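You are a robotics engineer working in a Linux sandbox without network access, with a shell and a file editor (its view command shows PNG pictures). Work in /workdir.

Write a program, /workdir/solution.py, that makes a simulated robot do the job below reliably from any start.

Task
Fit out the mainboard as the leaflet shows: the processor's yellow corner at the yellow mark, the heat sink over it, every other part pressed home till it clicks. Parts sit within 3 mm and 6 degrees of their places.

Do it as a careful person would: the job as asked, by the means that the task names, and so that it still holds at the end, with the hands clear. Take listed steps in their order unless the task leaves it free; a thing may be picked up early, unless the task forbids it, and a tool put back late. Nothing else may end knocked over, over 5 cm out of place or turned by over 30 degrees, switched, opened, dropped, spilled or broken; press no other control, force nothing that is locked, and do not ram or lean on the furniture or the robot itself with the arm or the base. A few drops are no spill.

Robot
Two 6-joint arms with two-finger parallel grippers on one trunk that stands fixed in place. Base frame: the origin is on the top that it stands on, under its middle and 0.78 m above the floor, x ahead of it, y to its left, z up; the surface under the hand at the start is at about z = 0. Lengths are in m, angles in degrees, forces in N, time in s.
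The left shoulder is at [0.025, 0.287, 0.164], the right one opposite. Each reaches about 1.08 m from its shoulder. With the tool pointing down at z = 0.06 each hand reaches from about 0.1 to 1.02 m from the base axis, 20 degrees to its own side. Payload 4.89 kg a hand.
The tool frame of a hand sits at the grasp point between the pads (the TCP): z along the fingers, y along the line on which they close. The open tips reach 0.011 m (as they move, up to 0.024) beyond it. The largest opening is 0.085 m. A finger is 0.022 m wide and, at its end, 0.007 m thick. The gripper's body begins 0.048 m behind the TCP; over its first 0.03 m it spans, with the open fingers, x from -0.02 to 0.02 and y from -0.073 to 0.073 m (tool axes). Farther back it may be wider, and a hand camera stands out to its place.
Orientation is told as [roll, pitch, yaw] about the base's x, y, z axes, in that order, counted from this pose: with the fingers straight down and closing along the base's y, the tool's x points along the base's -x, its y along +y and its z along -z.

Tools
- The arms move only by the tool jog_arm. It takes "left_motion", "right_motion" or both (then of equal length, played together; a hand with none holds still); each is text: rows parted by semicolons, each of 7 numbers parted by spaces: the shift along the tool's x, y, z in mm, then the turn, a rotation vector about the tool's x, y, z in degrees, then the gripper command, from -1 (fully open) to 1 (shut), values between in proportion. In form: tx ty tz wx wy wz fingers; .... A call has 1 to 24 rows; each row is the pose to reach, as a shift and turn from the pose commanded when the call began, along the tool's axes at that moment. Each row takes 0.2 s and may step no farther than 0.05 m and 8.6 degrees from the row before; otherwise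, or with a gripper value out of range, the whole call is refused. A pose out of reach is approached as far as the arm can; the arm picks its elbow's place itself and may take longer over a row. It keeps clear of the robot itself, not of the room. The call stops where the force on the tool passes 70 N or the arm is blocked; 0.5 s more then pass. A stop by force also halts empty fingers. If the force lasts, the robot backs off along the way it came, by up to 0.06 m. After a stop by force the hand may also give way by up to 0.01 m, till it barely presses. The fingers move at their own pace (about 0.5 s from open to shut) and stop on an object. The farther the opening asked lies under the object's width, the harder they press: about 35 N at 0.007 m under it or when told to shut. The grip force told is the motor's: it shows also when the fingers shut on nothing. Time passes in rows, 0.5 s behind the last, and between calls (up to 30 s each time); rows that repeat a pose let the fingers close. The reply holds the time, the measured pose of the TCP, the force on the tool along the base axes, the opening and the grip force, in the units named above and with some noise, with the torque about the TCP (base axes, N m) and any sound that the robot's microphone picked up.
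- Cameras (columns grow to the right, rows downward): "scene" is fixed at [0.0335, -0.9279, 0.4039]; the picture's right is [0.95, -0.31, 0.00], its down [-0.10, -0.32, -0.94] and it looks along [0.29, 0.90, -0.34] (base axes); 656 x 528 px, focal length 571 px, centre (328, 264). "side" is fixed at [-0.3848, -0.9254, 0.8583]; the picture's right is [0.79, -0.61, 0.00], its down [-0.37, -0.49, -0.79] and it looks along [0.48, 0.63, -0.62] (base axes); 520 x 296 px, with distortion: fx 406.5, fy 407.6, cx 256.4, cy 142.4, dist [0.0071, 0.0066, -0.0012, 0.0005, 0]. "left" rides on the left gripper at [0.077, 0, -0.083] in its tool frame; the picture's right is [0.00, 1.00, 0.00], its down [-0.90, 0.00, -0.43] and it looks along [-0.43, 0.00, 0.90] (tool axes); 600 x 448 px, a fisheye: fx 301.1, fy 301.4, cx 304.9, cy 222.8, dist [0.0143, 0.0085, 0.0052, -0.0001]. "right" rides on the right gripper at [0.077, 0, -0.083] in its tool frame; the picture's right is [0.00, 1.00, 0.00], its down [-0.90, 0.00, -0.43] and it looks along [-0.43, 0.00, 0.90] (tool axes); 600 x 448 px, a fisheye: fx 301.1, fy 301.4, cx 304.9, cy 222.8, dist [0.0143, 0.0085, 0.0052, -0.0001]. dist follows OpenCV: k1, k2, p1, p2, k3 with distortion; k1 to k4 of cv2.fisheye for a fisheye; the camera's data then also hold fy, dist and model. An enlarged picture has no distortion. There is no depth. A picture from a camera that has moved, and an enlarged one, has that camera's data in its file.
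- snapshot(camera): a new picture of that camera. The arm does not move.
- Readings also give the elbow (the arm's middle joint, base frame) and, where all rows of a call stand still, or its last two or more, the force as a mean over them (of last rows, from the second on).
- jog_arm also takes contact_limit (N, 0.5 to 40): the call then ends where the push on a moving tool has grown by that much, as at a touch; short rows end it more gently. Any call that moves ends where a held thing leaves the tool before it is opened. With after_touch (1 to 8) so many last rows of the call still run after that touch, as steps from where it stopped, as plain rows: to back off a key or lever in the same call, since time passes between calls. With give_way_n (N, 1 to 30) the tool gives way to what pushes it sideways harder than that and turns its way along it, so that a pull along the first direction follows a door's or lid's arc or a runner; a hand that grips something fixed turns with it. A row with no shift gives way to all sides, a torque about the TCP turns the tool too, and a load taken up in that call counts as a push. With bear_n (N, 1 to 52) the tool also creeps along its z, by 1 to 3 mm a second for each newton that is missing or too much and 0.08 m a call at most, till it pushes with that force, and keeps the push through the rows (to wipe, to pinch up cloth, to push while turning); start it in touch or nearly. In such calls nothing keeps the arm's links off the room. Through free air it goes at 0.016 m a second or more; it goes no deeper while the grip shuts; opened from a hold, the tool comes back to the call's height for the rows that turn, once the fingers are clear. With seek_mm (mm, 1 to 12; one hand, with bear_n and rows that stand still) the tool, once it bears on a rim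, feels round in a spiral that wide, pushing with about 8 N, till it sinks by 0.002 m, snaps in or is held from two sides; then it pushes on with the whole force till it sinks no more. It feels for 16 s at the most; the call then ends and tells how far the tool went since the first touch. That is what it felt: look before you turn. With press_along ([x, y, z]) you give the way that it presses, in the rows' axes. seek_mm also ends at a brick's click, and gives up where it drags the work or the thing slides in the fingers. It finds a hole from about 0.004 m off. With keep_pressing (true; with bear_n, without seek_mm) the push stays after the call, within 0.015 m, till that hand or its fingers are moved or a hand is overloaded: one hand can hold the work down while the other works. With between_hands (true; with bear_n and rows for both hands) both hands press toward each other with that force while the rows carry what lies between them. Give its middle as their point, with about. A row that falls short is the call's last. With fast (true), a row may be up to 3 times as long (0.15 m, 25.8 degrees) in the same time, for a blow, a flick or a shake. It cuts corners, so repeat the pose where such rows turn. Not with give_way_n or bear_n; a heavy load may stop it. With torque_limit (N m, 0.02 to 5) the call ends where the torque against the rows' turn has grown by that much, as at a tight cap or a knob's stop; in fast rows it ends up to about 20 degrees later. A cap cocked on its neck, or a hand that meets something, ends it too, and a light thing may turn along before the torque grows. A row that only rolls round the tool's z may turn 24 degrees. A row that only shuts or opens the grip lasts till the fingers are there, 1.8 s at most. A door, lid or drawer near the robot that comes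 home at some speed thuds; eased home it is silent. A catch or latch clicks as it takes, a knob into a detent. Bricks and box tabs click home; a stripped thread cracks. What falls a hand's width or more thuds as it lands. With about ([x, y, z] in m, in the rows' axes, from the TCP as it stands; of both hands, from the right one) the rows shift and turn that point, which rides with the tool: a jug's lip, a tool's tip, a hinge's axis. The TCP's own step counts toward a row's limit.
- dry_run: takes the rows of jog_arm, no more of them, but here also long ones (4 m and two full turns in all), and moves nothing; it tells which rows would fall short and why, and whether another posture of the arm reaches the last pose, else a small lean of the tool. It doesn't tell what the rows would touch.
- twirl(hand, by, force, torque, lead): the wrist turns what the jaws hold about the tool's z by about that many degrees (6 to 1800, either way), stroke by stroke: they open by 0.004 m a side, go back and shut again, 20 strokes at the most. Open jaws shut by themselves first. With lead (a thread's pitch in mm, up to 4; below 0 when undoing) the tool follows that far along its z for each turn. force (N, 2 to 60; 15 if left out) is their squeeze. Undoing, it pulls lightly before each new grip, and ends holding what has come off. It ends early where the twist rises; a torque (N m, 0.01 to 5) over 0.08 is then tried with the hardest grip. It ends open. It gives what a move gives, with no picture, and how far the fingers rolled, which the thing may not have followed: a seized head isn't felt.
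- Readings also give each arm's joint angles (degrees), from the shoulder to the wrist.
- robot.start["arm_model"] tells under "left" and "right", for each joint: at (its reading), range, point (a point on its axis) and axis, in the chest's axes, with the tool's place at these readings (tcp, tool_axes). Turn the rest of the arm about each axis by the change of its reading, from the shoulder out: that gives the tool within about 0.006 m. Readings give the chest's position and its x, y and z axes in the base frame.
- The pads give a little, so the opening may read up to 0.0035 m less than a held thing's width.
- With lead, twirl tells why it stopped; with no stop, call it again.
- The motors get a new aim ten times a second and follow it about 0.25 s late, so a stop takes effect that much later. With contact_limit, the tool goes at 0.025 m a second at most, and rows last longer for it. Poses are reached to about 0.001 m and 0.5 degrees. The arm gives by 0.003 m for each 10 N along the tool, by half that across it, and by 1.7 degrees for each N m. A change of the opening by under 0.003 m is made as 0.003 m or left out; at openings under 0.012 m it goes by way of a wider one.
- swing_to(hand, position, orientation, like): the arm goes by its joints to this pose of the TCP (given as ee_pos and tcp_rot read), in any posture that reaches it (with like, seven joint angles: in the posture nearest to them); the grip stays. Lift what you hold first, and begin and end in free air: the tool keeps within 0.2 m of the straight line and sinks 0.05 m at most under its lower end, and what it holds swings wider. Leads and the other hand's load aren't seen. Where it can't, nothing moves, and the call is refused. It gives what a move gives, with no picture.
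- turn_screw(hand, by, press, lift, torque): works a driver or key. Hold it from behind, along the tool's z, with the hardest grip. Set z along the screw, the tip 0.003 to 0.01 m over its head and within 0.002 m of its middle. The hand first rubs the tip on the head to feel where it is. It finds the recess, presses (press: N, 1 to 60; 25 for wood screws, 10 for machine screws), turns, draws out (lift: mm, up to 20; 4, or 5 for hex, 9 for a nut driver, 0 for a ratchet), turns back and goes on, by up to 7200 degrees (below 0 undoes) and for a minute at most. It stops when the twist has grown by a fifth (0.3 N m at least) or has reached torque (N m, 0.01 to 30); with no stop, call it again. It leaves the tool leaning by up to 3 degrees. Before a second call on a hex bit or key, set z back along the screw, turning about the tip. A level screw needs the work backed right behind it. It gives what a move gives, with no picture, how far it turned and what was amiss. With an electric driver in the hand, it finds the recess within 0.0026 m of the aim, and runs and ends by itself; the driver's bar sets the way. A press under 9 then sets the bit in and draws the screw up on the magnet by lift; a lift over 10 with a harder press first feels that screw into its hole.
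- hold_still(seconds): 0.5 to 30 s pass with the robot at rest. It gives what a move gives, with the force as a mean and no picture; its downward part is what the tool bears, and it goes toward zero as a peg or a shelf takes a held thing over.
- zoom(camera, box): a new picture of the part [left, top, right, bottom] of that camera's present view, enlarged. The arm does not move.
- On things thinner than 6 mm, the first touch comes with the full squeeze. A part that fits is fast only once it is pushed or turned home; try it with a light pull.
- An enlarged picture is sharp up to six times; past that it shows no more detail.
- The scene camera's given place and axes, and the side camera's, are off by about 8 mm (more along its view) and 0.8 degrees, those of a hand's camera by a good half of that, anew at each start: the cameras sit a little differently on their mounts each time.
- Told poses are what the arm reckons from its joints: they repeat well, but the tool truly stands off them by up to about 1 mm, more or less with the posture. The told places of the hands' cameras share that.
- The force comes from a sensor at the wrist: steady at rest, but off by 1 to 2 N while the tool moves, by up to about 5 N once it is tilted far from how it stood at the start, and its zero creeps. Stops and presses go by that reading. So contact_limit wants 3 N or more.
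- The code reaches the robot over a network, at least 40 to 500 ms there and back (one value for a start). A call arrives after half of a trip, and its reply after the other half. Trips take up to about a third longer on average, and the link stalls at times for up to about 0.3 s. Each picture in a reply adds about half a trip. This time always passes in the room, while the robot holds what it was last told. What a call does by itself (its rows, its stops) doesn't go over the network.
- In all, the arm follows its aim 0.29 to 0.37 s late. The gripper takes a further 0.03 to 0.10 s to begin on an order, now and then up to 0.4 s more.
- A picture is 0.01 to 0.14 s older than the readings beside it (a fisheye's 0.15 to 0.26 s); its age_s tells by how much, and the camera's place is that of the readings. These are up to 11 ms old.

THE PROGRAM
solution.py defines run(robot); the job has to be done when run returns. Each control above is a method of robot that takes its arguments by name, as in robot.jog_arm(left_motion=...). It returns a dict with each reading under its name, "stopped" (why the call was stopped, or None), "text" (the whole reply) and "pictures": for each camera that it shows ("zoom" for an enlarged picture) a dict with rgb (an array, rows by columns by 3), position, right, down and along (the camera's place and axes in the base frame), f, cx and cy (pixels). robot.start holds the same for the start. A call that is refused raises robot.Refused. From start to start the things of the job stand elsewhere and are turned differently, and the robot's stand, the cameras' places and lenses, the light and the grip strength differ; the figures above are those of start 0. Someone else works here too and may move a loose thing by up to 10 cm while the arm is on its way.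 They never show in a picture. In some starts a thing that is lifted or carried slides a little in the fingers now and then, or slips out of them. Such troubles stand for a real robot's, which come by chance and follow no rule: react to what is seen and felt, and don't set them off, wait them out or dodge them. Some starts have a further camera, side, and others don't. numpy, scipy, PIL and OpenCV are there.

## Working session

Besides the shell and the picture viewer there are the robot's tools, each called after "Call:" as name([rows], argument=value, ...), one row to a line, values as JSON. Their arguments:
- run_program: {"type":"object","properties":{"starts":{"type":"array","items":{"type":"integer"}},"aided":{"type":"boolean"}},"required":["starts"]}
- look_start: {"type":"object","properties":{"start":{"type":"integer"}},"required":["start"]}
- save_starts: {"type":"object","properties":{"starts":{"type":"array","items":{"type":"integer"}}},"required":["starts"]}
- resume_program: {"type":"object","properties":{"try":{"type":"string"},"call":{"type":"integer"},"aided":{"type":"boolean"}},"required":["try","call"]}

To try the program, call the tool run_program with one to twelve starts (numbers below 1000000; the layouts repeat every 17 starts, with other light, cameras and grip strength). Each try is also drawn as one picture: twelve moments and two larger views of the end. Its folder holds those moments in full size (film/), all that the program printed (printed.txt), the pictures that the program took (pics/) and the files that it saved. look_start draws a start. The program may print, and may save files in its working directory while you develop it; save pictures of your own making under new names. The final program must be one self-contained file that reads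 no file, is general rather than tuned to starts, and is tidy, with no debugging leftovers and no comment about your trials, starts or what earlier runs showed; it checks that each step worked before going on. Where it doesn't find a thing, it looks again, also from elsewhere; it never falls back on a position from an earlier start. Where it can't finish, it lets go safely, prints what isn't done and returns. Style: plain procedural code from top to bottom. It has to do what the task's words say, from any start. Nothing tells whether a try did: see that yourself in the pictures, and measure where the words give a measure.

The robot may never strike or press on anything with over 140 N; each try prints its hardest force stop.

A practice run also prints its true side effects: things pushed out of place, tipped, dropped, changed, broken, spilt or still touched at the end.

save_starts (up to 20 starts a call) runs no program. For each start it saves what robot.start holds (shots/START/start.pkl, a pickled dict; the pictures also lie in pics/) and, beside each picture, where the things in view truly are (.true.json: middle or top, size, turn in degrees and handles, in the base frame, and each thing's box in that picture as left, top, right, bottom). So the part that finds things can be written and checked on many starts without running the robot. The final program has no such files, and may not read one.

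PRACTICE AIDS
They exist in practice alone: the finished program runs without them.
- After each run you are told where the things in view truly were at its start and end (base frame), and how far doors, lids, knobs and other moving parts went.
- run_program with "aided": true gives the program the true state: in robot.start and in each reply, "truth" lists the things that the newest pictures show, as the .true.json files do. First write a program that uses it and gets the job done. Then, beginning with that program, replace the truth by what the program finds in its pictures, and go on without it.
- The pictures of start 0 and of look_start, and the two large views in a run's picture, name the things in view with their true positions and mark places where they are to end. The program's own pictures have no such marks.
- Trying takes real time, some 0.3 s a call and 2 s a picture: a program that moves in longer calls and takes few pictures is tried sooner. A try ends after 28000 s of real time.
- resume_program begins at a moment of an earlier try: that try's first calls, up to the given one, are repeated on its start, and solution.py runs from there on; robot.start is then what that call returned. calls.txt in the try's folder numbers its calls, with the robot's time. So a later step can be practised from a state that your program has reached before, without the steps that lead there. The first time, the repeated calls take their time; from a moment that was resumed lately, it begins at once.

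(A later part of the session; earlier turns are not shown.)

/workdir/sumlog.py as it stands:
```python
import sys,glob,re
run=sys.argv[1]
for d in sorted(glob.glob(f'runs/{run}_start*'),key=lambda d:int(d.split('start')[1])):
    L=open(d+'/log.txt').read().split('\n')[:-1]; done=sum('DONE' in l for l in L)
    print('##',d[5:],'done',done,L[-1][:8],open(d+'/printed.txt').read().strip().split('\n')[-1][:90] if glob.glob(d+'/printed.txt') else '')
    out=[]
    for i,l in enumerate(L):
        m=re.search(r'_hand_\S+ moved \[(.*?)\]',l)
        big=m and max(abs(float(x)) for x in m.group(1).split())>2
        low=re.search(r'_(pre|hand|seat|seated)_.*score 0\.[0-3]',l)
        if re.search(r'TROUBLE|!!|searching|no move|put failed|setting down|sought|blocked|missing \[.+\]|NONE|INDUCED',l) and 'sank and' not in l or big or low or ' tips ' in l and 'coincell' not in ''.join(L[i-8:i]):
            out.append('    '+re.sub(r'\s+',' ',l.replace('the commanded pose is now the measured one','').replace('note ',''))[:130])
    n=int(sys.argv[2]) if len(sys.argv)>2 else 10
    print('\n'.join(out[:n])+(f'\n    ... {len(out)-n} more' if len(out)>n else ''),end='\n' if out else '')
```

Call:
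run_program(starts=[0,1,2,3,4,5,6,7])

```text
start 0: the program ran to its end; ended at 1604 s after 1911 calls; force stops 0; side effects: none; picture: runs/016_start0/film.png
truly, at the start (base frame, m): processor middle [0.288, -0.214, 0.017], turned -89.0 degrees; round heat sink middle [0.526, -0.253, 0.018], turned -93.0 degrees; chipset heat sink middle [0.309, -0.4, 0.013], turned -123.0 degrees; regulator heat sink middle [0.339, -0.17, 0.012], turned 10.0 degrees; regulator heat sink middle [0.335, -0.263, 0.015], turned 88.0 degrees; coin cell middle [0.289, -0.272, 0.017], turned -89.0 degrees; beeper middle [0.634, -0.313, 0.007], turned 167.0 degrees; red memory stick middle [0.233, 0.27, 0.026], turned -76.0 degrees; red memory stick middle [0.24, 0.244, 0.026], turned -76.0 degrees; red memory stick middle [0.246, 0.218, 0.026], turned -76.0 degrees; red memory stick middle [0.253, 0.192, 0.026], turned -76.0 degrees; push pin middle [0.372, -0.452, 0.007], turned -112.0 degrees; push pin middle [0.21, -0.436, 0.007], turned -57.0 degrees; push pin middle [0.509, -0.155, 0.007], turned -125.0 degrees; push pin middle [0.449, -0.172, 0.007], turned 117.0 degrees; processor fan middle [0.491, -0.385, 0.008], turned 95.0 degrees
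truly, at the end (base frame, m): processor middle [0.395, 0.0, 0.019], turned -90.0 degrees; round heat sink middle [0.395, -0.001, 0.039], turned -90.0 degrees; chipset heat sink middle [0.28, -0.08, 0.023], turned -90.0 degrees; regulator heat sink middle [0.46, -0.026, 0.026], turned 90.0 degrees; regulator heat sink middle [0.46, 0.026, 0.026], turned 90.0 degrees; coin cell middle [0.266, -0.026, 0.019], turned -2.0 degrees; beeper middle [0.304, -0.046, 0.022], turned -56.0 degrees; red memory stick middle [0.39, -0.066, 0.032], turned -90.0 degrees; red memory stick middle [0.39, 0.065, 0.032], turned -90.0 degrees; red memory stick middle [0.39, 0.088, 0.032], turned -90.0 degrees; red memory stick middle [0.39, -0.088, 0.032], turned -90.0 degrees; push pin middle [0.355, -0.04, 0.032], turned -110.0 degrees; push pin middle [0.21, -0.436, 0.007], turned -57.0 degrees; push pin middle [0.355, 0.04, 0.032], turned -9.0 degrees; push pin middle [0.435, 0.039, 0.033], turned 110.0 degrees; processor fan middle [0.491, -0.385, 0.008], turned 95.0 degrees
Not done: push pin, fan, blue card, yellow card

start 1: the program ran to its end; ended at 1776 s after 1744 calls; force stops 1, the hardest at 70 N; side effects: none; picture: runs/016_start1/film.png
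truly, at the start (base frame, m): processor middle [0.28, -0.222, 0.017], turned -90.0 degrees; round heat sink middle [0.48, -0.25, 0.018], turned -84.0 degrees; chipset heat sink middle [0.149, -0.237, 0.009], turned 21.0 degrees; regulator heat sink middle [0.378, -0.187, 0.014], turned -28.0 degrees; regulator heat sink middle [0.361, -0.356, 0.015], turned -135.0 degrees; coin cell middle [0.28, -0.28, 0.017], turned -90.0 degrees; beeper middle [0.214, -0.201, 0.007], turned 176.0 degrees; red memory stick middle [0.333, 0.284, 0.026], turned -94.0 degrees; red memory stick middle [0.331, 0.257, 0.026], turned -94.0 degrees; red memory stick middle [0.329, 0.23, 0.026], turned -94.0 degrees; red memory stick middle [0.327, 0.203, 0.026], turned -94.0 degrees; push pin middle [0.53, -0.039, 0.007], turned 118.0 degrees; push pin middle [0.531, 0.076, 0.007], turned -17.0 degrees; push pin middle [0.197, -0.07, 0.007], turned -100.0 degrees; push pin middle [0.374, -0.466, 0.007], turned 137.0 degrees; processor fan middle [0.554, -0.406, 0.008], turned 171.0 degrees
truly, at the end (base frame, m): processor middle [0.395, 0.0, 0.019], turned -90.0 degrees; round heat sink middle [0.395, 0.001, 0.039], turned -90.0 degrees; chipset heat sink middle [0.28, -0.08, 0.023], turned 90.0 degrees; regulator heat sink middle [0.46, 0.026, 0.026], turned -90.0 degrees; regulator heat sink middle [0.46, -0.026, 0.026], turned -90.0 degrees; red memory stick middle [0.39, 0.066, 0.032], turned -90.0 degrees; red memory stick middle [0.394, -0.068, 0.036], turned -90.0 degrees; red memory stick middle [0.39, 0.088, 0.032], turned -90.0 degrees; red memory stick middle [0.39, -0.088, 0.032], turned -90.0 degrees; push pin middle [0.355, -0.04, 0.032], turned 69.0 degrees; push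 pin middle [0.435, -0.04, 0.032], turned 62.0 degrees; push pin middle [0.435, 0.04, 0.032], turned -34.0 degrees; push pin middle [0.46, -0.18, 0.007], turned -90.0 degrees; processor fan middle [0.554, -0.406, 0.008], turned 171.0 degrees; video adapter middle [0.385, 0.416, 0.006], turned -77.0 degrees; network adapter middle [0.229, 0.411, 0.006], turned 114.0 degrees
Not done: push pin, fan, blue card, yellow card

start 2: the program ran to its end; ended at 1112 s after 1306 calls; force stops 0; side effects: none; picture: runs/016_start2/film.png
truly, at the start (base frame, m): processor middle [0.28, -0.222, 0.017], turned -90.0 degrees; round heat sink middle [0.485, -0.245, 0.018], turned -90.0 degrees; chipset heat sink middle [0.28, -0.35, 0.017], turned -90.0 degrees; regulator heat sink middle [0.341, -0.176, 0.012], turned -65.0 degrees; regulator heat sink middle [0.423, -0.326, 0.011], turned -163.0 degrees; coin cell middle [0.28, -0.28, 0.017], turned -90.0 degrees; beeper middle [0.528, -0.127, 0.007], turned 13.0 degrees; red memory stick middle [0.198, 0.268, 0.026], turned -78.0 degrees; red memory stick middle [0.204, 0.242, 0.026], turned -78.0 degrees; red memory stick middle [0.209, 0.215, 0.026], turned -78.0 degrees; red memory stick middle [0.215, 0.189, 0.026], turned -78.0 degrees; push pin middle [0.335, -0.428, 0.007], turned 121.0 degrees; push pin middle [0.43, -0.277, 0.007], turned 177.0 degrees; push pin middle [0.577, -0.356, 0.007], turned 169.0 degrees; push pin middle [0.241, -0.137, 0.017], turned 0.0 degrees; processor fan middle [0.642, -0.23, 0.008], turned 23.0 degrees
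truly, at the end (base frame, m): processor middle [0.396, 0.0, 0.019], turned -90.0 degrees; round heat sink middle [0.485, -0.245, 0.018], turned -90.0 degrees; chipset heat sink middle [0.28, -0.08, 0.023], turned -90.0 degrees; regulator heat sink middle [0.46, 0.026, 0.026], turned -90.0 degrees; regulator heat sink middle [0.46, -0.026, 0.026], turned -90.0 degrees; coin cell middle [0.28, -0.28, 0.017], turned -90.0 degrees; beeper middle [0.185, -0.03, 0.007], turned -45.0 degrees; red memory stick middle [0.198, 0.268, 0.026], turned -78.0 degrees; red memory stick middle [0.204, 0.242, 0.026], turned -78.0 degrees; red memory stick middle [0.209, 0.215, 0.026], turned -78.0 degrees; red memory stick middle [0.215, 0.189, 0.026], turned -78.0 degrees; push pin middle [0.335, -0.428, 0.007], turned 121.0 degrees; push pin middle [0.43, -0.277, 0.007], turned 177.0 degrees; push pin middle [0.577, -0.356, 0.007], turned 169.0 degrees; push pin middle [0.241, -0.137, 0.017], turned 0.0 degrees; processor fan middle [0.642, -0.23, 0.008], turned 23.0 degrees
Not done: beeper, coin cell, memory stick, memory stick, memory stick, memory stick, round heat sink, push pin, push pin, push pin, push pin, fan, blue card, yellow card

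start 3: the program ran to its end; ended at 420 s after 341 calls; force stops 0; side effects: none; picture: runs/016_start3/film.png
truly, at the start (base frame, m): processor middle [0.28, -0.272, 0.017], turned -90.0 degrees; round heat sink middle [0.504, -0.301, 0.018], turned -54.0 degrees; chipset heat sink middle [0.127, -0.291, 0.009], turned 59.0 degrees; regulator heat sink middle [0.324, -0.223, 0.007], turned -1.0 degrees; regulator heat sink middle [0.331, -0.38, 0.02], turned -90.0 degrees; coin cell middle [0.28, -0.33, 0.017], turned -90.0 degrees; beeper middle [0.167, -0.374, 0.007], turned 23.0 degrees; red memory stick middle [0.233, 0.239, 0.026], turned -78.0 degrees; red memory stick middle [0.239, 0.213, 0.026], turned -78.0 degrees; red memory stick middle [0.244, 0.186, 0.026], turned -78.0 degrees; red memory stick middle [0.249, 0.16, 0.026], turned -78.0 degrees; push pin middle [0.212, -0.287, 0.007], turned 150.0 degrees; push pin middle [0.521, -0.409, 0.007], turned 104.0 degrees; push pin middle [0.445, -0.415, 0.007], turned 47.0 degrees; push pin middle [0.334, -0.275, 0.015], turned 115.0 degrees; processor fan middle [0.396, -0.514, 0.008], turned -127.0 degrees
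truly, at the end (base frame, m): processor middle [0.343, -0.139, 0.024], turned -91.0 degrees; round heat sink middle [0.504, -0.301, 0.018], turned -54.0 degrees; chipset heat sink middle [0.127, -0.291, 0.009], turned 59.0 degrees; regulator heat sink middle [0.324, -0.223, 0.007], turned -1.0 degrees; regulator heat sink middle [0.331, -0.38, 0.02], turned -90.0 degrees; coin cell middle [0.28, -0.33, 0.017], turned -90.0 degrees; beeper middle [0.167, -0.374, 0.007], turned 23.0 degrees; red memory stick middle [0.233, 0.239, 0.026], turned -78.0 degrees; red memory stick middle [0.239, 0.213, 0.026], turned -78.0 degrees; red memory stick middle [0.244, 0.186, 0.026], turned -78.0 degrees; red memory stick middle [0.249, 0.16, 0.026], turned -78.0 degrees; push pin middle [0.212, -0.287, 0.007], turned 150.0 degrees; push pin middle [0.521, -0.409, 0.007], turned 104.0 degrees; push pin middle [0.445, -0.415, 0.007], turned 47.0 degrees; push pin middle [0.335, -0.274, 0.015], turned 25.0 degrees; processor fan middle [0.396, -0.514, 0.008], turned -127.0 degrees
Not done: processor, regulator heat sink, regulator heat sink, chipset heat sink, beeper, coin cell, memory stick, memory stick, memory stick, memory stick, round heat sink, push pin, push pin, push pin, push pin, fan, blue card, yellow card

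start 4: the program ran to its end; ended at 1126 s after 1454 calls; force stops 0; side effects: none; picture: runs/016_start4/film.png
truly, at the start (base frame, m): processor middle [0.28, -0.222, 0.017], turned -90.0 degrees; round heat sink middle [0.471, -0.227, 0.018], turned -90.0 degrees; chipset heat sink middle [0.117, -0.258, 0.009], turned 144.0 degrees; regulator heat sink middle [0.185, -0.105, 0.007], turned -10.0 degrees; regulator heat sink middle [0.331, -0.33, 0.02], turned -90.0 degrees; coin cell middle [0.28, -0.28, 0.017], turned -90.0 degrees; beeper middle [0.465, -0.396, 0.007], turned 173.0 degrees; red memory stick middle [0.32, 0.285, 0.026], turned -88.0 degrees; red memory stick middle [0.321, 0.258, 0.026], turned -88.0 degrees; red memory stick middle [0.322, 0.231, 0.026], turned -88.0 degrees; red memory stick middle [0.323, 0.204, 0.026], turned -88.0 degrees; push pin middle [0.099, -0.061, 0.007], turned -3.0 degrees; push pin middle [0.574, -0.401, 0.007], turned -108.0 degrees; push pin middle [0.534, -0.315, 0.007], turned 145.0 degrees; push pin middle [0.513, -0.366, 0.007], turned -27.0 degrees; processor fan middle [0.33, -0.436, 0.008], turned -84.0 degrees
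truly, at the end (base frame, m): processor middle [0.395, -0.001, 0.019], turned -90.0 degrees; round heat sink middle [0.471, -0.227, 0.018], turned -90.0 degrees; chipset heat sink middle [0.117, -0.258, 0.009], turned 144.0 degrees; regulator heat sink middle [0.484, 0.027, 0.018], turned -93.0 degrees; regulator heat sink middle [0.508, 0.022, 0.007], turned -93.0 degrees; coin cell middle [0.28, -0.28, 0.017], turned -90.0 degrees; beeper middle [0.465, -0.396, 0.007], turned 173.0 degrees; red memory stick middle [0.32, 0.285, 0.026], turned -88.0 degrees; red memory stick middle [0.321, 0.258, 0.026], turned -88.0 degrees; red memory stick middle [0.322, 0.231, 0.026], turned -88.0 degrees; red memory stick middle [0.323, 0.204, 0.026], turned -88.0 degrees; push pin middle [0.099, -0.061, 0.007], turned -3.0 degrees; push pin middle [0.574, -0.401, 0.007], turned -108.0 degrees; push pin middle [0.534, -0.315, 0.007], turned 145.0 degrees; push pin middle [0.513, -0.366, 0.007], turned -27.0 degrees; processor fan middle [0.33, -0.436, 0.008], turned -84.0 degrees
Not done: regulator heat sink, regulator heat sink, chipset heat sink, beeper, coin cell, memory stick, memory stick, memory stick, memory stick, round heat sink, push pin, push pin, push pin, push pin, fan, blue card, yellow card

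start 5: the program ran to its end; ended at 650 s after 609 calls; force stops 0; side effects: none; picture: runs/016_start5/film.png
truly, at the start (base frame, m): processor middle [0.273, -0.312, 0.017], turned -90.0 degrees; round heat sink middle [0.49, -0.336, 0.018], turned -83.0 degrees; chipset heat sink middle [0.152, -0.533, 0.009], turned 150.0 degrees; regulator heat sink middle [0.324, -0.34, 0.02], turned -90.0 degrees; regulator heat sink middle [0.334, -0.404, 0.015], turned 6.0 degrees; coin cell middle [0.273, -0.37, 0.017], turned -90.0 degrees; beeper middle [0.188, -0.352, 0.007], turned -169.0 degrees; red memory stick middle [0.249, 0.164, 0.026], turned -98.0 degrees; red memory stick middle [0.246, 0.137, 0.026], turned -98.0 degrees; red memory stick middle [0.242, 0.11, 0.026], turned -98.0 degrees; red memory stick middle [0.238, 0.084, 0.026], turned -98.0 degrees; push pin middle [0.146, -0.113, 0.007], turned 68.0 degrees; push pin middle [0.258, -0.533, 0.007], turned 146.0 degrees; push pin middle [0.51, -0.478, 0.007], turned 57.0 degrees; push pin middle [0.462, -0.544, 0.007], turned 130.0 degrees; processor fan middle [0.585, -0.441, 0.008], turned -160.0 degrees
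truly, at the end (base frame, m): processor middle [0.395, -0.1, 0.019], turned -90.0 degrees; round heat sink middle [0.49, -0.336, 0.018], turned -83.0 degrees; chipset heat sink middle [0.152, -0.533, 0.009], turned 150.0 degrees; regulator heat sink middle [0.46, -0.074, 0.026], turned -90.0 degrees; regulator heat sink middle [0.334, -0.404, 0.015], turned 6.0 degrees; coin cell middle [0.273, -0.37, 0.017], turned -90.0 degrees; beeper middle [0.188, -0.352, 0.007], turned -169.0 degrees; red memory stick middle [0.249, 0.164, 0.026], turned -98.0 degrees; red memory stick middle [0.246, 0.137, 0.026], turned -98.0 degrees; red memory stick middle [0.242, 0.11, 0.026], turned -98.0 degrees; red memory stick middle [0.238, 0.084, 0.026], turned -98.0 degrees; push pin middle [0.146, -0.113, 0.007], turned 68.0 degrees; push pin middle [0.258, -0.533, 0.007], turned 146.0 degrees; push pin middle [0.51, -0.478, 0.007], turned 57.0 degrees; push pin middle [0.462, -0.544, 0.007], turned 130.0 degrees; processor fan middle [0.585, -0.441, 0.008], turned -160.0 degrees
Not done: regulator heat sink, chipset heat sink, beeper, coin cell, memory stick, memory stick, memory stick, memory stick, round heat sink, push pin, push pin, push pin, push pin, fan, blue card, yellow card

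start 6: the program ran to its end; ended at 186 s after 142 calls; force stops 0; side effects: none; picture: runs/016_start6/film.png
truly, at the start (base frame, m): processor middle [0.243, -0.289, 0.017], turned -88.0 degrees; round heat sink middle [0.55, -0.248, 0.018], turned -80.0 degrees; chipset heat sink middle [0.2, -0.405, 0.013], turned -180.0 degrees; regulator heat sink middle [0.292, -0.273, 0.015], turned -89.0 degrees; regulator heat sink middle [0.37, -0.438, 0.015], turned 54.0 degrees; coin cell middle [0.245, -0.347, 0.017], turned -88.0 degrees; beeper middle [0.199, -0.207, 0.007], turned -114.0 degrees; red memory stick middle [0.26, 0.251, 0.026], turned -87.0 degrees; red memory stick middle [0.261, 0.224, 0.026], turned -87.0 degrees; red memory stick middle [0.262, 0.197, 0.026], turned -87.0 degrees; red memory stick middle [0.263, 0.17, 0.026], turned -87.0 degrees; push pin middle [0.175, -0.292, 0.007], turned 121.0 degrees; push pin middle [0.107, -0.091, 0.007], turned -170.0 degrees; push pin middle [0.388, -0.219, 0.007], turned 148.0 degrees; push pin middle [0.483, -0.52, 0.007], turned 119.0 degrees; processor fan middle [0.427, -0.299, 0.008], turned 60.0 degrees
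truly, at the end (base frame, m): processor middle [0.243, -0.289, 0.017], turned -88.0 degrees; round heat sink middle [0.55, -0.248, 0.018], turned -80.0 degrees; chipset heat sink middle [0.2, -0.405, 0.013], turned -180.0 degrees; regulator heat sink middle [0.292, -0.273, 0.015], turned -89.0 degrees; regulator heat sink middle [0.37, -0.438, 0.015], turned 54.0 degrees; coin cell middle [0.245, -0.347, 0.017], turned -88.0 degrees; beeper middle [0.199, -0.207, 0.007], turned -114.0 degrees; red memory stick middle [0.26, 0.251, 0.026], turned -87.0 degrees; red memory stick middle [0.261, 0.224, 0.026], turned -87.0 degrees; red memory stick middle [0.262, 0.197, 0.026], turned -87.0 degrees; red memory stick middle [0.263, 0.17, 0.026], turned -87.0 degrees; push pin middle [0.175, -0.292, 0.007], turned 121.0 degrees; push pin middle [0.107, -0.091, 0.007], turned -170.0 degrees; push pin middle [0.388, -0.219, 0.007], turned 148.0 degrees; push pin middle [0.483, -0.52, 0.007], turned 119.0 degrees; processor fan middle [0.427, -0.299, 0.008], turned 60.0 degrees
Not done: processor, regulator heat sink, regulator heat sink, chipset heat sink, beeper, coin cell, memory stick, memory stick, memory stick, memory stick, round heat sink, push pin, push pin, push pin, push pin, fan, blue card, yellow card

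start 7: the program ran to its end; ended at 2400 s after 2586 calls; force stops 0; side effects: none; picture: runs/016_start7/film.png
truly, at the start (base frame, m): processor middle [0.261, -0.225, 0.017], turned -92.0 degrees; round heat sink middle [0.479, -0.264, 0.018], turned -97.0 degrees; chipset heat sink middle [0.284, -0.338, 0.017], turned -149.0 degrees; regulator heat sink middle [0.311, -0.255, 0.02], turned -92.0 degrees; regulator heat sink middle [0.392, -0.327, 0.012], turned -82.0 degrees; coin cell middle [0.259, -0.283, 0.017], turned -92.0 degrees; beeper middle [0.475, -0.4, 0.007], turned -85.0 degrees; red memory stick middle [0.328, 0.293, 0.026], turned -98.0 degrees; red memory stick middle [0.324, 0.266, 0.026], turned -98.0 degrees; red memory stick middle [0.32, 0.239, 0.026], turned -98.0 degrees; red memory stick middle [0.316, 0.213, 0.026], turned -98.0 degrees; push pin middle [0.261, -0.402, 0.009], turned -93.0 degrees; push pin middle [0.439, -0.176, 0.007], turned 2.0 degrees; push pin middle [0.217, -0.436, 0.007], turned -62.0 degrees; push pin middle [0.162, -0.077, 0.007], turned -57.0 degrees; processor fan middle [0.603, -0.313, 0.008], turned 117.0 degrees
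truly, at the end (base frame, m): processor middle [0.395, 0.0, 0.019], turned -90.0 degrees; round heat sink middle [0.395, 0.001, 0.039], turned -90.0 degrees; chipset heat sink middle [0.28, -0.08, 0.023], turned -90.0 degrees; regulator heat sink middle [0.46, 0.026, 0.026], turned -90.0 degrees; regulator heat sink middle [0.46, -0.026, 0.026], turned -90.0 degrees; coin cell middle [0.266, -0.026, 0.019], turned -9.0 degrees; beeper middle [0.304, -0.046, 0.022], turned 27.0 degrees; red memory stick middle [0.39, -0.065, 0.032], turned -90.0 degrees; red memory stick middle [0.39, 0.088, 0.032], turned -90.0 degrees; red memory stick middle [0.39, -0.088, 0.032], turned -90.0 degrees; red memory stick middle [0.39, 0.066, 0.032], turned -90.0 degrees; push pin middle [0.355, -0.04, 0.032], turned 151.0 degrees; push pin middle [0.435, 0.04, 0.032], turned -58.0 degrees; push pin middle [0.217, -0.436, 0.007], turned -62.0 degrees; push pin middle [0.355, 0.04, 0.032], turned -42.0 degrees; processor fan middle [0.603, -0.313, 0.008], turned 117.0 degrees
Not done: push pin, fan, blue card, yellow card
```

```bash
cd /workdir; paste - - - < /tmp/mem.log | awk '{print $4,$9,$NF}' | tr '\n' ';'; echo; python3 sumlog.py 016 14; grep -c disagrees runs/016_start*/log.txt
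```

```text
07:44:45 358 0;07:46:45 2189 8;07:48:45 2753 8;07:50:45 2829 8;07:52:45 2572 8;07:54:46 2526 8;07:56:46 2481 8;07:58:46 1924 6;08:00:46 1730 5;08:02:46 1724 5;08:04:46 1720 5;08:06:46 1725 5;08:08:46 1732 5;08:10:46 1448 4;08:12:46 1424 4;08:14:46 1450 4;08:16:46 1159 3;08:18:46 1148 3;08:20:46 958 2;08:22:46 663 1;08:24:46 664 1;08:26:46 667 1;08:28:46 675 1;08:30:46 668 1;08:32:46 372 0;
## 016_start0 done 14 [1600] n Not done: push pin, fan, blue card, yellow card
    [251] TROUBLE regulator heat sink 1 no way there
    [323] !! jog right fell short [] [458. 24. 78.] []
    [374] TROUBLE regulator heat sink 2 no way there
    [420] TROUBLE regulator heat sink 2 no way there
    [505] !! jog right fell short [] [459. -28. 80.] []
    [545] !! jog right fell short [] [291. -81. 75.] []
    [636] !! jog right fell short [] [302. -48. 77.] []
    [669] !! jog left fell short [] [ 291. -274. 91.] []
    [669] TROUBLE coin cell fell short
    [710] TROUBLE coin cell missed
    [758] TROUBLE coin cell no way there
    [850] !! jog right fell short [] [265. -28. 76.] []
    [937] !! jog right fell short [] [389. -68. 92.] []
    [1019] !! jog left fell short [] [385. -86. 91.] []
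    ... 13 more
## 016_start1 done 14 [1770] o Not done: push pin, fan, blue card, yellow card
    [302] !! jog right fell short [] [460. 24. 79.] []
    [399] !! jog right fell short [] [459. -28. 80.] []
    [423] TROUBLE chipset heat sink no way there
    [478] TROUBLE chipset heat sink no way there
    [576] !! jog right fell short [] [279. -64. 79.] []
    [643] !! jog right fell short [] [303. -48. 78.] []
    [664] TROUBLE coin cell no way there
    [714] TROUBLE coin cell no way there
    [789] !! jog right fell short [] [265. -28. 76.] []
    [824] 098_hand_stick1 moved [-4.5 -0.1 0. -0. 8. 0.4] score 0.54
    [850] tips [391. -68.1 77.7] F [-0.3 -0.4 1.1] w 0.0 touch 
    [860] !! jog left fell short [] [388. -64. 100.] []
    [868] tips [391.6 -68.2 78.4] F [ 0.1 -1.5 0.6] w 0.0 touch 
    [878] !! jog left fell short [] [388. -64. 100.] []
    ... 13 more
## 016_start2 done 4 [1106] o Not done: beeper, coin cell, memory stick, memory stick, memory stick, memory stick, round
    [313] searching regulator heat sink 1 0
    [369] TROUBLE regulator heat sink 1 no way there
    [435] !! jog right fell short [] [472. 24. 74.] []
    [502] !! jog right fell short [] [459. -28. 79.] []
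    [527] TROUBLE chipset heat sink no way there
    [590] !! jog right fell short [] [291. -82. 75.] []
    [621] TROUBLE beeper no way there
    [730] TROUBLE beeper no way there
## 016_start3 done 0 [405] fi Not done: processor, regulator heat sink, regulator heat sink, chipset heat sink, beeper, 
    [226] !! jog left stopped in row 10 (left hand): the held thing left the tool; [] [384. -68. 69.] []
    [226] put failed stopped in row 10 (left hand): the held thing left the tool; 
    [226] TROUBLE processor stopped in row 10 (left hand): the held thing left the tool; 
    [231] searching processor 0
    [250] searching processor 1
    [268] searching processor 2
    [332] searching processor 3
## 016_start4 done 1 [1117] 0 Not done: regulator heat sink, regulator heat sink, chipset heat sink, beeper, coin cell, 
    [196] 025_hand_processor moved [ -0. -1.8 -3.1 -16.2 0.1 -0.1] score 0.47
    [196] 026_seat_board moved [ 0. 1.9 0. 0. 0. -0. ] score 0.35
    [253] 030_hand_regulator2 moved [-0. -0.2 -0.1 -0.4 0. 0. ] score 0.37
    [258] put failed doesn't go in
    [258] 031_hand_regulator2 moved [-0. -0. -0. -0.1 0. 0. ] score 0.38
    [263] put failed doesn't go in
    [263] setting down None [160. 95. -0.]
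    [264] 032_hand_regulator2 moved [-0. -0. -0. -0.1 0. 0. ] score 0.39
    [268] setting down None [160. 170. -0.]
    [271] 033_hand_regulator2 moved [-0. 0. -0. -0. 0. 0.] score 0.38
    [275] setting down None [185. 245. -0.]
    [277] 034_hand_regulator2 moved [-0. 0. -0. -0.1 0. 0. ] score 0.38
    [281] setting down None [ 160. -117. 7.]
    [286] 035_hand_regulator2 moved [ 0. -1.2 -1.9 -7.8 0. 0. ] score 0.43
    ... 43 more
## 016_start5 done 2 [643] no Not done: regulator heat sink, chipset heat sink, beeper, coin cell, memory stick, memory 
    [366] !! jog left fell short [] [460. -72. 78.] []
    [436] TROUBLE regulator heat sink 1 no way there
    [476] TROUBLE regulator heat sink 1 no way there
    [570] TROUBLE regulator heat sink 1 no way there
    [607] TROUBLE regulator heat sink 1 no way there
    [627] no move regulator heat sink 1
    [635] no move regulator heat sink 1
    [643] no move regulator heat sink 1
## 016_start6 done 0 [153] no Not done: processor, regulator heat sink, regulator heat sink, chipset heat sink, beeper, 
    [153] missing ['board']
## 016_start7 done 14 [2395] n Not done: push pin, fan, blue card, yellow card
    [350] !! jog right fell short [] [458. 26. 80.] []
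    [455] TROUBLE regulator heat sink 2 no way there
    [631] !! jog right fell short [] [458. -10. 78.] []
    [658] TROUBLE chipset heat sink no way there
    [748] !! jog right fell short [] [279. -63. 80.] []
    [815] 076_seat_tray moved [-0.5 -0.3 -0. 0. 0. 0.1] score 0.35
    [858] !! jog right fell short [] [303. -48. 79.] []
    [885] TROUBLE coin cell no way there
    [1014] TROUBLE coin cell no way there
    [1173] !! jog right fell short [] [266. -28. 77.] []
    [1285] !! jog left fell short [] [388. -64. 91.] []
    [1330] !! jog left fell short [] [389. -86. 90.] []
    [1373] !! jog left fell short [] [388. 67. 93.] []
    [1415] !! jog left fell short [] [389. 88. 93.] []
    ... 11 more
runs/016_start0/log.txt:948
runs/016_start1/log.txt:614
runs/016_start2/log.txt:677
runs/016_start3/log.txt:0
runs/016_start4/log.txt:623
runs/016_start5/log.txt:326
runs/016_start6/log.txt:0
runs/016_start7/log.txt:1665
```

```bash
cd /workdir; grep -v disagrees runs/016_start0/log.txt | sed -n '/^\[30[0-9]\]/,/DONE/p' | head -16 | cut -c1-150; grep disagrees runs/016_start0/log.txt | head -50 | awk '{$1=$1};1' | uniq -c | head -30; grep -v disagrees runs/016_start4/log.txt | head -24 | cut -c1-150; cat runs/016_start6/log.txt
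```

```text
[303] 055_pre_regulator1 moved [-0.3  0.4 -0.1 -0.  -0.  -0.2] score 0.89
[306] down [159.6  44.8  33.8] F [ 0.1 -0.5  0.4] w 27.5  
[307] shut [159.6  44.9  33.8] F [-0.1 -0.3  0.5] w 14.1  
[308] lifted [159.8  44.9  58.8] F [-0.2 -0.7 -0.6] w 14.1  
[312] 056_hand_regulator1 moved [ 0.   0.1 -0.2  0.3  0.   0. ] score 0.81
[312] 057_seat_board moved [ 0.6 -0.1 -0.  -0.  -0.  -0. ] score 0.65
[316] touch [460.6  26.1  50.3] F [-0.1 -0.6  0. ] w 14.1 touch [-0.3  0.1  2.4 -0.1 -0.1 -0.2]
[318] press [460.2  26.5  49.1] F [ 0.2 -0.6  8.7] w 14.1  
[318] light [460.2  26.5  49.1] F [ 0.2 -0.6  8.7] w 14.1  [-0.1 -0.5  1.3 -0.3  0.2 -0.2]
[320] press [460.2  26.3  46.7] F [-3.9 -1.6 29.7] w 14.1 heard: snap  
[320] pressed [460.2  26.3  46.7] F [-3.9 -1.6 29.7] w 14.1 heard: snap  [-0.2 -0.3 -1.1 -0.3  0.4 -0.2]
[321] open [460.2  26.2  46.7] F [ 0.2 -0.4 -0.2] w 20.9  
[323] !! jog right fell short [] [458.  24.  78.] []
[327] 058_seated_regulator1 moved [ 0.1 -0.3  1.2 -0.4  0.5  0.2] score 0.84
[327] note offset [ 0.19 -0.08  0.09 -0.07  0.18  0.04]
[327] note DONE regulator heat sink
      1 [240] disagrees left [390. 226. 361.] 33
      1 [240] disagrees left [390. 226. 361.] 35
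      1 [240] disagrees left [197. 62. 361.] 40
      1 [240] disagrees left [197. 62. 361.] 41
      1 [240] disagrees left [ 369. -265. 76.] 45
      2 [240] disagrees left [ 369. -265. 76.] 46
      1 [240] disagrees left [ 369. -265. 76.] 49
      1 [240] disagrees left [ 369. -265. 76.] 47
      1 [240] disagrees left [ 369. -265. 76.] 50
      1 [240] disagrees left [ 369. -265. 76.] 49
      1 [240] disagrees left [ 369. -265. 76.] 51
      2 [240] disagrees left [ 369. -265. 76.] 58
      2 [240] disagrees left [ 369. -265. 76.] 59
      2 [240] disagrees left [ 369. -265. 76.] 60
      2 [240] disagrees left [ 369. -265. 76.] 61
      2 [240] disagrees left [ 369. -265. 76.] 63
      1 [251] disagrees left [390. 226. 361.] 33
      1 [251] disagrees left [390. 226. 361.] 35
      1 [251] disagrees left [197. 62. 361.] 40
      1 [251] disagrees left [197. 62. 361.] 41
      1 [251] disagrees left [ 369. -265. 76.] 45
      2 [251] disagrees left [ 369. -265. 76.] 46
      1 [251] disagrees left [ 369. -265. 76.] 49
      1 [251] disagrees left [ 369. -265. 76.] 47
      1 [251] disagrees left [ 369. -265. 76.] 50
      1 [251] disagrees left [ 369. -265. 76.] 49
      1 [251] disagrees left [ 369. -265. 76.] 51
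      2 [251] disagrees left [ 369. -265. 76.] 58
      2 [251] disagrees left [ 369. -265. 76.] 59
      2 [251] disagrees left [ 369. -265. 76.] 60
[57] find board [0.41, 0.41, 0.4]
[57] find board [0.41, 0.41, 0.33]
[57] find board [0.41, 0.41, 0.4]
[57] find round heat sink [0.48, 0.48, 0.48]
[57] find tray [0.51, 0.51, 0.51]
[57] find rack [0.5, 0.5, 0.5]
[57] find holder [0.53, 0.53, 0.53]
[57] find memory stick 4 [0.5, 0.43, 0.41]
[57] find fan [0.52, 0.51, 0.49]
[57] find push pin 1 [0.46, 0.45, 0.45]
[57] find push pin 3 [0.44, 0.44, 0.42]
[57] find push pin 4 [0.44, 0.44, 0.42]
[57] find beeper [0.51, 0.5, 0.47]
[57] find board [0.41, 0.41, 0.33]
[57] find push pin 3 [0.44, 0.44, 0.42]
[57] find push pin 4 [0.44, 0.44, 0.42]
[144] find board [0.49, 0.35, 0.26]
[144] note missing []
[184] 023_close_processor 2 [0.82, 0.8, 0.8] at [ 276.6 -218.9   17. ] up [-0. -0.  1.] x [ 1. -0.  0.]
[184] == PLAN processor right (0, 0, 1) cost 1.81 to board [ 0.  0. 17.  0.  0.  0.] cpu 239
[187] 024_pre_processor moved [ 0.3 -2.   0.1  0.  -0.  -0.1] score 0.40
[190] down [ 276.8 -221.2   37.3] F [0.8 0.5 0.1] w 52.1  
[191] shut [ 277.  -221.4   38. ] F [-0.4  0.   3.6] w 37.3  
[193] lifted [ 276.9 -221.2   62.2] F [ 0.4  0.  -0.8] w 37.3  
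[61] find board [0.4, 0.4, 0.33]
[61] find board [0.4, 0.4, 0.33]
[61] find board [0.4, 0.4, 0.33]
[61] find tray [0.53, 0.53, 0.53]
[61] find rack [0.48, 0.48, 0.48]
[61] find board [0.4, 0.4, 0.33]
[153] find board [0.42, 0.42, 0.39]
[153] find board [0.42, 0.42, 0.39]
[153] note missing ['board']
```

```bash
cd /workdir; sed -i "s/and 'sank and' not in l or big/and 'sank and' not in l and not re.search(r'fell short .. .* ..$',l) or big/" sumlog.py; python3 sumlog.py 016 40 | grep -v 'no way there' | awk '/start4/{s=1} /start5/{s=0} !s'; grep -v disagrees runs/016_start1/log.txt | sed -n '/^\[81[0-9]\]/,/^\[92[0-9]\]/p' | cut -c1-150
```

```text
## 016_start0 done 14 [1600] n Not done: push pin, fan, blue card, yellow card
    [669] TROUBLE coin cell fell short
    [710] TROUBLE coin cell missed
    [1590] no move push pin 3
    [1595] no move push pin 3
    [1600] no move push pin 3
## 016_start1 done 14 [1770] o Not done: push pin, fan, blue card, yellow card
    [824] 098_hand_stick1 moved [-4.5 -0.1 0. -0. 8. 0.4] score 0.54
    [850] tips [391. -68.1 77.7] F [-0.3 -0.4 1.1] w 0.0 touch 
    [868] tips [391.6 -68.2 78.4] F [ 0.1 -1.5 0.6] w 0.0 touch 
    [1070] 125_hand_pin1 moved [ 0.2 -0.2 -3.1 -0.4 -0.2 -0. ] score 0.67
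    [1133] 134_hand_pin2 moved [-0.6 -1.1 -2.9 0.1 -0.1 0. ] score 0.67
    [1296] 148_hand_pin4 moved [ 2.5 -0. -0. -0. 0. -0.1] score 0.75
## 016_start2 done 4 [1106] o Not done: beeper, coin cell, memory stick, memory stick, memory stick, memory stick, round
    [313] searching regulator heat sink 1 0
## 016_start3 done 0 [405] fi Not done: processor, regulator heat sink, regulator heat sink, chipset heat sink, beeper, 
    [226] !! jog left stopped in row 10 (left hand): the held thing left the tool; [] [384. -68. 69.] []
    [226] put failed stopped in row 10 (left hand): the held thing left the tool; 
    [226] TROUBLE processor stopped in row 10 (left hand): the held thing left the tool; 
    [231] searching processor 0
    [250] searching processor 1
    [268] searching processor 2
    [332] searching processor 3
## 016_start5 done 2 [643] no Not done: regulator heat sink, chipset heat sink, beeper, coin cell, memory stick, memory 
    [627] no move regulator heat sink 1
    [635] no move regulator heat sink 1
    [643] no move regulator heat sink 1
## 016_start6 done 0 [153] no Not done: processor, regulator heat sink, regulator heat sink, chipset heat sink, beeper, 
    [153] missing ['board']
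## 016_start7 done 14 [2395] n Not done: push pin, fan, blue card, yellow card
    [815] 076_seat_tray moved [-0.5 -0.3 -0. 0. 0. 0.1] score 0.35
    [1893] searching push pin 4 0
    [2377] no move push pin 3
    [2386] no move push pin 3
    [2395] no move push pin 3
[812] 096_close_stick1 2 [1.41, 1.39, 1.39] at [330.9 256.8  26. ] up [-0.  0.  1.] x [ 1.   -0.07  0.  ]
[812] == PLAN memory stick 1 left (1, 0, 0) cost 0.93 to board [ -5. -66.  14.   0.   0.   0.] cpu 184
[814] 097_pre_stick1 moved [ 0.2 -0.1  0.   0.   0.1 -0.1] score 0.82
[817] down [331.2 256.9  54.3] F [ 0.1 -0.1 -0.3] w 15.1  
[818] shut [331.2 256.9  54.3] F [ 0.3 -0.3 -0.1] w 5.2  
[820] lifted [330.9 256.6  79.2] F [ 0.1 -0.8 -1.1] w 5.2  
[824] 098_hand_stick1 moved [-4.5 -0.1  0.  -0.   8.   0.4] score 0.54
[824] 099_seat_board moved [ 0.2 -2.2 -0.  -0.   0.   0.1] score 0.48
[828] touch [391.8 -67.5  68.3] F [-0.1 -0.2 -0.2] w 5.2 touch [ 0.7  0.6  7.6  0.2 -0.1  0.1]
[830] press [392.4 -67.3  65.2] F [2.6 2.1 7.2] w 5.2  
[830] light [392.4 -67.3  65.2] F [2.6 2.1 7.2] w 5.2  [1.1 0.9 4.5 0.4 0.1 0.1]
[832] press [392.2 -67.3  60.7] F [-0.8  3.5 28.7] w 5.2  
[835] press [391.8 -66.5  48.4] F [ 0.7  0.3 28.5] w 5.2  
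[837] press [391.9 -66.5  44.8] F [-0.3 -0.7  0.8] w 7.5 stopped in row 3 (left hand): the force on the tool passed its limit at 70 N (the readings ar
[838] pressed [391.9 -66.5  44.8] F [-1.7  3.6  0.5] w 7.5  [  1.4   1.1 -15.9  -0.3  -0.9   0.1]
[839] open [391.8 -66.5  44.8] F [-0.4 -0.7 -0.9] w 18.0  
[847] 100_seated_stick1 moved [-0.8 -0.9 16.7 -0.1  1.9  0.4] score 0.46
[847] note offset [ 0.09  0.25  0.79 -0.44  0.96  0.51]
[850] tips [391.  -68.1  77.7] F [-0.3 -0.4  1.1] w 0.0 touch 
[852] press [390.9 -68.5  77.3] F [-4.9  0.  32.6] w 0.0  
[855] press [390.6 -67.2  77.2] F [-3.3 -0.2 41.4] w 0.0  
[857] press [390.4 -66.7  77. ] F [-2.6 -0.4 50.1] w 0.0  
[860] !! jog left fell short [] [388. -64. 100.] []
[865] 101_seated_stick1 moved [ 0.3 -0.2  0.6  0.6 -0.7 -0.4] score 0.48
[865] note offset [0.63 0.27 1.43 0.2  0.22 0.12]
[868] tips [391.6 -68.2  78.4] F [ 0.1 -1.5  0.6] w 0.0 touch 
[870] press [391.5 -68.2  77.5] F [-3.3  0.1 32.3] w 0.0  
[873] press [391.5 -67.7  77.2] F [-5.3 -1.5 43.4] w 0.0  
[876] press [391.4 -66.9  77.1] F [-1.1 -3.4 49. ] w 0.0  
[878] !! jog left fell short [] [388. -64. 100.] []
[883] 102_seated_stick1 moved [-0.7  0.3 -3.2 -0.1 -0.5 -0.1] score 0.53
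[883] note offset [ 0.07  0.59 -1.76  0.14 -0.24  0.06]
[883] note DONE memory stick
[890] 103_close_stick2 2 [1.47, 1.47, 1.47] at [327.6 202.9  26. ] up [-0.  0.  1.] x [ 1.   -0.07  0.  ]
[890] == PLAN memory stick 2 left (1, 0, 0) cost 0.93 to board [ -5. -88.  14.   0.   0.   0.] cpu 188
[894] 104_pre_stick2 moved [0.  0.  0.  0.1 0.  0.1] score 0.83
[898] down [327.8 202.4  54. ] F [ 0.1 -0.9 -0.3] w 15.7  
[899] shut [327.8 202.6  54. ] F [-0.1 -0.2 -0.1] w 5.2  
[900] lifted [327.3 202.5  78.7] F [-0.2 -1.  -1.4] w 5.2  
[905] 105_hand_stick2 moved [-0.3 -0.1 -0.1 -0.1  0.5  0.3] score 0.61
[905] 106_seat_board moved [-0.2  2.7  0.1  0.  -0.   0. ] score 0.43
[909] touch [390.6 -87.8  65.4] F [-0.2 -1.2  0.3] w 5.2 touch [ 0.1 -0.5  5.1  0.  -0.1  0.1]
[910] press [390.8 -87.9  64.5] F [-3.9 -1.4  9.4] w 5.2  
[910] light [390.8 -87.9  64.5] F [-3.9 -1.4  9.4] w 5.2  [ 0.4 -0.8  4.2 -0.2 -0.2  0.1]
[912] press [391.1 -87.8  57.6] F [-1.5 -0.3 28.9] w 5.2 heard: snap  
[912] pressed [391.1 -87.8  57.6] F [-1.5 -0.3 28.9] w 5.2 heard: snap  [ 1.  -0.9 -2.7 -0.4 -0.6  0.1]
[914] open [391.1 -87.7  57.7] F [ 0.4 -0.7  0. ] w 9.9  
[916] !! jog left fell short [] [390. -86.  90.] []
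[921] 107_seated_stick2 moved [-0.2  0.4  1.8  0.2  0.7 -0.1] score 0.71
```

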